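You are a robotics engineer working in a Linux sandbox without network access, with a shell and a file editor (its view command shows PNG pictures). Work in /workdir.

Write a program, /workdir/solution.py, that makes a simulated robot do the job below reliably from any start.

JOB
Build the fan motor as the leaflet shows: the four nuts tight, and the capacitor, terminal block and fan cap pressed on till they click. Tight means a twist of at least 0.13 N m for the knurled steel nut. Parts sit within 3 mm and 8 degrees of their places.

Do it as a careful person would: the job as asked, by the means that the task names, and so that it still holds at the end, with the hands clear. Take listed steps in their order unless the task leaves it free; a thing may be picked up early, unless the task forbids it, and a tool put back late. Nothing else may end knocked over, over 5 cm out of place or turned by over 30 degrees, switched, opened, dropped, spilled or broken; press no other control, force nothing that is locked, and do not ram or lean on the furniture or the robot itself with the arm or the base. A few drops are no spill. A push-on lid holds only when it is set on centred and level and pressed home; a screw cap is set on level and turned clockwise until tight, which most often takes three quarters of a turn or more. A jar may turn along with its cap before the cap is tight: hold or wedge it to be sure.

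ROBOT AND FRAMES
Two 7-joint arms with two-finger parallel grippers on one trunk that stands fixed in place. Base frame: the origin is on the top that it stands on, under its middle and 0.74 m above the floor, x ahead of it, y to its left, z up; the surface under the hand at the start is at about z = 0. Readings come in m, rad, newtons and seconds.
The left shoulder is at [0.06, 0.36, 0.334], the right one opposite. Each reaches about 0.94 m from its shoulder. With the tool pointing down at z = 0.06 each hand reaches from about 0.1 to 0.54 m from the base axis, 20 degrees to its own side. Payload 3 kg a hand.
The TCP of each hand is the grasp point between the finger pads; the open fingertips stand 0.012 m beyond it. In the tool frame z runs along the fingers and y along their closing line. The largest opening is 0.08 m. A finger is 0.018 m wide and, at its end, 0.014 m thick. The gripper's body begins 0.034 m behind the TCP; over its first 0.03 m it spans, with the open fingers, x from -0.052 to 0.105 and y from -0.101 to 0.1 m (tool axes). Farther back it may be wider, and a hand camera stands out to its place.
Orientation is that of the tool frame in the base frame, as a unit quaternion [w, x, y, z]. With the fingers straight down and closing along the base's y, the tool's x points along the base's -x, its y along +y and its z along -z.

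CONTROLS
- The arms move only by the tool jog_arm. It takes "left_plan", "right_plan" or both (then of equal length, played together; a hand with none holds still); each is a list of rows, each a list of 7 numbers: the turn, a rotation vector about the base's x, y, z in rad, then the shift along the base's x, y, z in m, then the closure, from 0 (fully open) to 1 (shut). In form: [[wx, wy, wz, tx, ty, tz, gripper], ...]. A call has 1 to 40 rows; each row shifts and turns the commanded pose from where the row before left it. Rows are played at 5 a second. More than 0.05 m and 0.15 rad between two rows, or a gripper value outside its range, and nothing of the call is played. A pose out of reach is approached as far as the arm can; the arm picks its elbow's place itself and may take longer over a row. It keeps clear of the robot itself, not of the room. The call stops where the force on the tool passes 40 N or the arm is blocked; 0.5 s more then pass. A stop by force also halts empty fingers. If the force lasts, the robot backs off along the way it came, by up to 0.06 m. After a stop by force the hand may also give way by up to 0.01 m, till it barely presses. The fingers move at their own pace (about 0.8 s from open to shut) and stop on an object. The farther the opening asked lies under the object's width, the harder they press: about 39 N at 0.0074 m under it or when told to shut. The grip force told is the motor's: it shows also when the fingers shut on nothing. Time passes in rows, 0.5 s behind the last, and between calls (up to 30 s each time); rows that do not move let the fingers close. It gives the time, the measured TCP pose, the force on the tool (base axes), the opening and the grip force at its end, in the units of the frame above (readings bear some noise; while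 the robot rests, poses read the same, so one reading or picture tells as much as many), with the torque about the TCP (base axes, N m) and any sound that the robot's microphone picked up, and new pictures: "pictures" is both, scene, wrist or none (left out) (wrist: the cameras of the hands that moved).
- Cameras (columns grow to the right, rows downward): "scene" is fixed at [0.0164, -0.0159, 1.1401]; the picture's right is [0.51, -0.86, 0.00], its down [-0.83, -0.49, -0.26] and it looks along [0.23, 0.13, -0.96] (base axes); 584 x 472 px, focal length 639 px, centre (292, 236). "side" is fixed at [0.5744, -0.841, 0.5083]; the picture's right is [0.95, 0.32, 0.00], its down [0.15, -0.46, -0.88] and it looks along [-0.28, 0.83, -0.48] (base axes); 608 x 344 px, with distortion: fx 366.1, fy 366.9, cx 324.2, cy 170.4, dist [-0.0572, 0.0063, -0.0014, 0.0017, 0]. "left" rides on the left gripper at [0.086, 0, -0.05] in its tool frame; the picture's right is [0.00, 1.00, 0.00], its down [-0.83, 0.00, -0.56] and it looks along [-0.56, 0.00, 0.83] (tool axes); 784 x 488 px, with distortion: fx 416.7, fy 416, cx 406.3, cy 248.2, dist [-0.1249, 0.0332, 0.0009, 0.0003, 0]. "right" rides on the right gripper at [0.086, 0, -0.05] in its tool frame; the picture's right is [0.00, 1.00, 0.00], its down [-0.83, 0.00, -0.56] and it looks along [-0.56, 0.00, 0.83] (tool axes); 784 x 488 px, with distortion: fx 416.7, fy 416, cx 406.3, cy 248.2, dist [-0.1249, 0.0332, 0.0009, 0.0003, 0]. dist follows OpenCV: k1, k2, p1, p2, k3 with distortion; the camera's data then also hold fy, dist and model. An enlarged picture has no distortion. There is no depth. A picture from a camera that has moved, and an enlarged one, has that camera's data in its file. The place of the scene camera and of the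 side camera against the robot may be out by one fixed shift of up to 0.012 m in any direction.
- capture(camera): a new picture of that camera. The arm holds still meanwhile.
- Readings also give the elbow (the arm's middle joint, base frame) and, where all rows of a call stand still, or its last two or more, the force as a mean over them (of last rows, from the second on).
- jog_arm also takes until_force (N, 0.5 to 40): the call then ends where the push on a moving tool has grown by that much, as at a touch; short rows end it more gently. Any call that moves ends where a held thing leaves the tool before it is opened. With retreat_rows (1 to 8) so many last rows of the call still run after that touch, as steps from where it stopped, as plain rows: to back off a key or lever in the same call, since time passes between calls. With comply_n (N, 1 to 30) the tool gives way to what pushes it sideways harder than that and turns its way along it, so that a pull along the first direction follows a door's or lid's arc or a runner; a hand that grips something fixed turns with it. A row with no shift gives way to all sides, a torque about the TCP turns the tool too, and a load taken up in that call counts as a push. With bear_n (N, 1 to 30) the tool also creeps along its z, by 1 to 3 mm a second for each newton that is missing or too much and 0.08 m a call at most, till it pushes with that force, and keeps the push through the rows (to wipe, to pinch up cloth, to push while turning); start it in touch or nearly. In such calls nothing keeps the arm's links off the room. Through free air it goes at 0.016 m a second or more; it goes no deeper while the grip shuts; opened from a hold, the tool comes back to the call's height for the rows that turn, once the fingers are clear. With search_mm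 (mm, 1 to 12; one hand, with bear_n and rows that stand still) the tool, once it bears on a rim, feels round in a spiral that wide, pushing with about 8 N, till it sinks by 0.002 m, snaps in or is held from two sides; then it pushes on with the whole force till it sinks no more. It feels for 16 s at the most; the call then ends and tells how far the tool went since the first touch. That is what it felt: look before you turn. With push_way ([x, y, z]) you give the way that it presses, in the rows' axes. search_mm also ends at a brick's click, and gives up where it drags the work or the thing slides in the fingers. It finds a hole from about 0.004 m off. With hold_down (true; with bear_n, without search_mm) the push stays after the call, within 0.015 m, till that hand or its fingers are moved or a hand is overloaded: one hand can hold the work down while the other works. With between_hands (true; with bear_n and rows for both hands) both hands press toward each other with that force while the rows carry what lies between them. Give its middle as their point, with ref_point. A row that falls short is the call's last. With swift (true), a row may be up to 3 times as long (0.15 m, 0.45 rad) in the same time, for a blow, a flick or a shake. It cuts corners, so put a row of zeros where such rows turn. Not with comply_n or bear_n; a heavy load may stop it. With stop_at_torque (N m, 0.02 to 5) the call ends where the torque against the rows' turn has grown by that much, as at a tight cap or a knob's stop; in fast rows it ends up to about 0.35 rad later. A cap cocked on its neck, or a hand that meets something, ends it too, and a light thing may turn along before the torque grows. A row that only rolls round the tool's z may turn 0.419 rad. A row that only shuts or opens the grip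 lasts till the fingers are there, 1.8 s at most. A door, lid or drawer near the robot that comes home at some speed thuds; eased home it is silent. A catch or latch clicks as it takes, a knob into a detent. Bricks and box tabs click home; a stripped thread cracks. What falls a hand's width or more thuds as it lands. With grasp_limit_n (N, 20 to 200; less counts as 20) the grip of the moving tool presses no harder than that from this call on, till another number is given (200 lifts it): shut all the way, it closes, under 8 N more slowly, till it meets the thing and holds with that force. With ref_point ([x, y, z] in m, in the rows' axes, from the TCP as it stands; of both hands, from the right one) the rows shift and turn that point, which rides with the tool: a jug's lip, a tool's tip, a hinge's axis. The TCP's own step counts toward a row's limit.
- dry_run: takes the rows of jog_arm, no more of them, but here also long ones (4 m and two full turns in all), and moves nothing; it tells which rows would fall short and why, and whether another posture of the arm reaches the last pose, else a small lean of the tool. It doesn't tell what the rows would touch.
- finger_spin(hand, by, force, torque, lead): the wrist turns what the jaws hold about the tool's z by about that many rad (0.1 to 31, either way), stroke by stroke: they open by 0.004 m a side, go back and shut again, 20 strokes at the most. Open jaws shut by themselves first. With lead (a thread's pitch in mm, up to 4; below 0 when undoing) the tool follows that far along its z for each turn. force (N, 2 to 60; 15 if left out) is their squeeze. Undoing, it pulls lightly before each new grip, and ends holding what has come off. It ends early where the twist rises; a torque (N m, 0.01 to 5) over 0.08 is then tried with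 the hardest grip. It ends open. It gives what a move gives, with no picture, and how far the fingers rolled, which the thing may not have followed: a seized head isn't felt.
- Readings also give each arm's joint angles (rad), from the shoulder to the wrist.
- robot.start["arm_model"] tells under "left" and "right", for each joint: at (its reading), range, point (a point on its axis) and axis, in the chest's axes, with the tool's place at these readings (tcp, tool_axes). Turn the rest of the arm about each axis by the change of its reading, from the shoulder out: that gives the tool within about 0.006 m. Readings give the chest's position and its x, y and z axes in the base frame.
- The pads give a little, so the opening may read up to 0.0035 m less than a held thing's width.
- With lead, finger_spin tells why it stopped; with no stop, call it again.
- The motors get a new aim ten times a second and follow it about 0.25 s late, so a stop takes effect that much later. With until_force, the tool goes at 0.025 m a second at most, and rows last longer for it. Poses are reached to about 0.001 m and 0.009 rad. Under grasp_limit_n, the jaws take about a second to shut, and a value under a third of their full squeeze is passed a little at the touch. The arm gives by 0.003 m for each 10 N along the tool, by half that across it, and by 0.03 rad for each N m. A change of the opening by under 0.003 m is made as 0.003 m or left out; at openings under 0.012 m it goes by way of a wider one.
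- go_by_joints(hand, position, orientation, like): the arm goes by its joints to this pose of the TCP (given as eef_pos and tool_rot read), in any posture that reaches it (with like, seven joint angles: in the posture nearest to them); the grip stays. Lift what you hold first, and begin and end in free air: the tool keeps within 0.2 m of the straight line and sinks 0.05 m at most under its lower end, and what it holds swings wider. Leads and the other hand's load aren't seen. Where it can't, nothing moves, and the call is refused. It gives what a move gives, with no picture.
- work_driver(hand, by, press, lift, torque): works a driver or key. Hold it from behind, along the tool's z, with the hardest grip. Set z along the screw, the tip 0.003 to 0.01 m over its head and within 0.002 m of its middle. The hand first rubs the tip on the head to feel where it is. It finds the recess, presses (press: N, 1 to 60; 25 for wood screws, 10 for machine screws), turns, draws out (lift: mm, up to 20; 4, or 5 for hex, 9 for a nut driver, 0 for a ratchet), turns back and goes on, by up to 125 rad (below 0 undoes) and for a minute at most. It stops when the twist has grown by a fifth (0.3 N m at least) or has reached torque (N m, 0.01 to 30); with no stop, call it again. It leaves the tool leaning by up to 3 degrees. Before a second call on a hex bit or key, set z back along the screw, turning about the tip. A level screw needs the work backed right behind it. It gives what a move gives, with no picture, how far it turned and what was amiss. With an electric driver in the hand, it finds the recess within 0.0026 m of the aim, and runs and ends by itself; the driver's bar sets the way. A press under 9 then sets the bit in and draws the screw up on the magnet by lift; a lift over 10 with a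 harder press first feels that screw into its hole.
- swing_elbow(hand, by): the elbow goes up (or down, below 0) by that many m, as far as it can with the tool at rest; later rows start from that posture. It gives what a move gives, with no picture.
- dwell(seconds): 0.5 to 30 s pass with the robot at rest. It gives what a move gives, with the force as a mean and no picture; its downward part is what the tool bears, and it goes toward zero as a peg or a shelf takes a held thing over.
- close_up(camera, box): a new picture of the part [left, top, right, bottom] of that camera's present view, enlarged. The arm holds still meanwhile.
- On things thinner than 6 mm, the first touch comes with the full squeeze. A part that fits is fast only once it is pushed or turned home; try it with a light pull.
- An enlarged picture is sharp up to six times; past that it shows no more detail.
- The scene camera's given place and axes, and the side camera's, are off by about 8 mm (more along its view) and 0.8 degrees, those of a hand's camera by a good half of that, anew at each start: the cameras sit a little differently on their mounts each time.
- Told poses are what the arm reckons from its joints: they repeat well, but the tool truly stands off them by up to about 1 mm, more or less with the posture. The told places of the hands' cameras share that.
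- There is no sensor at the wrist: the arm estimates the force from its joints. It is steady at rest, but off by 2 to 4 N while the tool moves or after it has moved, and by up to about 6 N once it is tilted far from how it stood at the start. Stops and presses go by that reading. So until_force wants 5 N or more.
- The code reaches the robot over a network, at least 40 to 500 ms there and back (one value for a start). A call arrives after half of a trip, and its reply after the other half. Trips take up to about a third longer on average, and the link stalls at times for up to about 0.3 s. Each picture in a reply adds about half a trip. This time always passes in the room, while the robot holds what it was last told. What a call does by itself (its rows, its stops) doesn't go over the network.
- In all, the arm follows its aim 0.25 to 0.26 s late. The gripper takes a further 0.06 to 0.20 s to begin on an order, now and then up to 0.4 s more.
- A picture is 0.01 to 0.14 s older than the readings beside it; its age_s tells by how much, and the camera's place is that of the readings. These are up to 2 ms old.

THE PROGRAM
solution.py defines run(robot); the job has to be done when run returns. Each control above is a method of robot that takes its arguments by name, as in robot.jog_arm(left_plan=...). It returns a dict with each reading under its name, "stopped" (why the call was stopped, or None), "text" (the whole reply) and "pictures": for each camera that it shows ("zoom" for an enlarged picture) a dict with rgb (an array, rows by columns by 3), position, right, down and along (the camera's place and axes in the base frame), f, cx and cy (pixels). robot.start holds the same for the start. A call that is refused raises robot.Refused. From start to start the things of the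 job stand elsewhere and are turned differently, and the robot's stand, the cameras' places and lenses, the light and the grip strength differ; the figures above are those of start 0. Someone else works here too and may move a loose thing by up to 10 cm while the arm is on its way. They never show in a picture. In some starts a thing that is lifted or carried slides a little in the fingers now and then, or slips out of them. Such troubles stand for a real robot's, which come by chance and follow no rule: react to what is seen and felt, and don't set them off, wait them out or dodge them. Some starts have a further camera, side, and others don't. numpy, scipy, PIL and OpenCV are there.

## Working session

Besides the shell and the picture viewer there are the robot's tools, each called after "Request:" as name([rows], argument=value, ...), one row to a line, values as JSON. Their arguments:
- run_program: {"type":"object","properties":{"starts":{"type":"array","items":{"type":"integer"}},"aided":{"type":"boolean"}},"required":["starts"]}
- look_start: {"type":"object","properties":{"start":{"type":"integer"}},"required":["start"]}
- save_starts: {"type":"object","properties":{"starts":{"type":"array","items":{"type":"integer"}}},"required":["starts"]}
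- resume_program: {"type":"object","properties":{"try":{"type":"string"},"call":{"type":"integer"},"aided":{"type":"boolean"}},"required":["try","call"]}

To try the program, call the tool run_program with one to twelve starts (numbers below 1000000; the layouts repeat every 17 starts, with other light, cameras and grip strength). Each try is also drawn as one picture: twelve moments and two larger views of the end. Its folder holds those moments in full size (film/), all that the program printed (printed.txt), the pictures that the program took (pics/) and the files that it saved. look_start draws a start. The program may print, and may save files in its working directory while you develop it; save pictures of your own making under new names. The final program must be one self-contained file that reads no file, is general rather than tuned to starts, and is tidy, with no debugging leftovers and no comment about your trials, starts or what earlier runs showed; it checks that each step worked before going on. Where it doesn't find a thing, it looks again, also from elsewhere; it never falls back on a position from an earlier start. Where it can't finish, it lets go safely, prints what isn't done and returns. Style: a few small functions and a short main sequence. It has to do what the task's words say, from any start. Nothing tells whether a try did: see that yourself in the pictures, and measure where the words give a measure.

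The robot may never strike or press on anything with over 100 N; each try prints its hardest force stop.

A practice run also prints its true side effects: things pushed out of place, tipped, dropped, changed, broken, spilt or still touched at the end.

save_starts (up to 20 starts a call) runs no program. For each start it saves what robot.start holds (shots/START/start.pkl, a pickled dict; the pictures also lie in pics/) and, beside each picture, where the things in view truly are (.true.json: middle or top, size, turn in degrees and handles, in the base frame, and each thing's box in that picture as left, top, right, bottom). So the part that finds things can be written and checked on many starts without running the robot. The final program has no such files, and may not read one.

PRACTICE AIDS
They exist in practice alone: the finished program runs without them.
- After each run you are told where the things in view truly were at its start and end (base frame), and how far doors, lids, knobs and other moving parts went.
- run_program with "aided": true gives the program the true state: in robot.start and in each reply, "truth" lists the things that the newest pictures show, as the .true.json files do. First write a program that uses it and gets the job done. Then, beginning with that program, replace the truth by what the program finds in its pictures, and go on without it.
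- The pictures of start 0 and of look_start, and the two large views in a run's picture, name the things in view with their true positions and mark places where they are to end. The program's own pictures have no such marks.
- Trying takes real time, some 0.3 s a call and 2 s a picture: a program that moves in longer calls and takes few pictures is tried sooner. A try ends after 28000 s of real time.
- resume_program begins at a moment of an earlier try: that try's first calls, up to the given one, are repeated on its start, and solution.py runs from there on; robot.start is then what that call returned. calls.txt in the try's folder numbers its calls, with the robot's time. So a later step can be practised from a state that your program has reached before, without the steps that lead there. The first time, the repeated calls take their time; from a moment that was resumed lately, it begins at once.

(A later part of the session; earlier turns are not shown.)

View /workdir/tmp/m3.png

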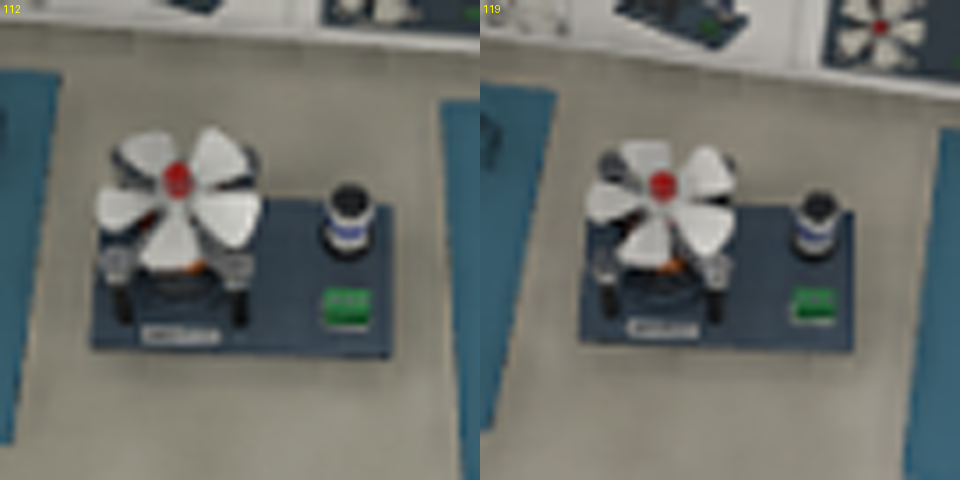

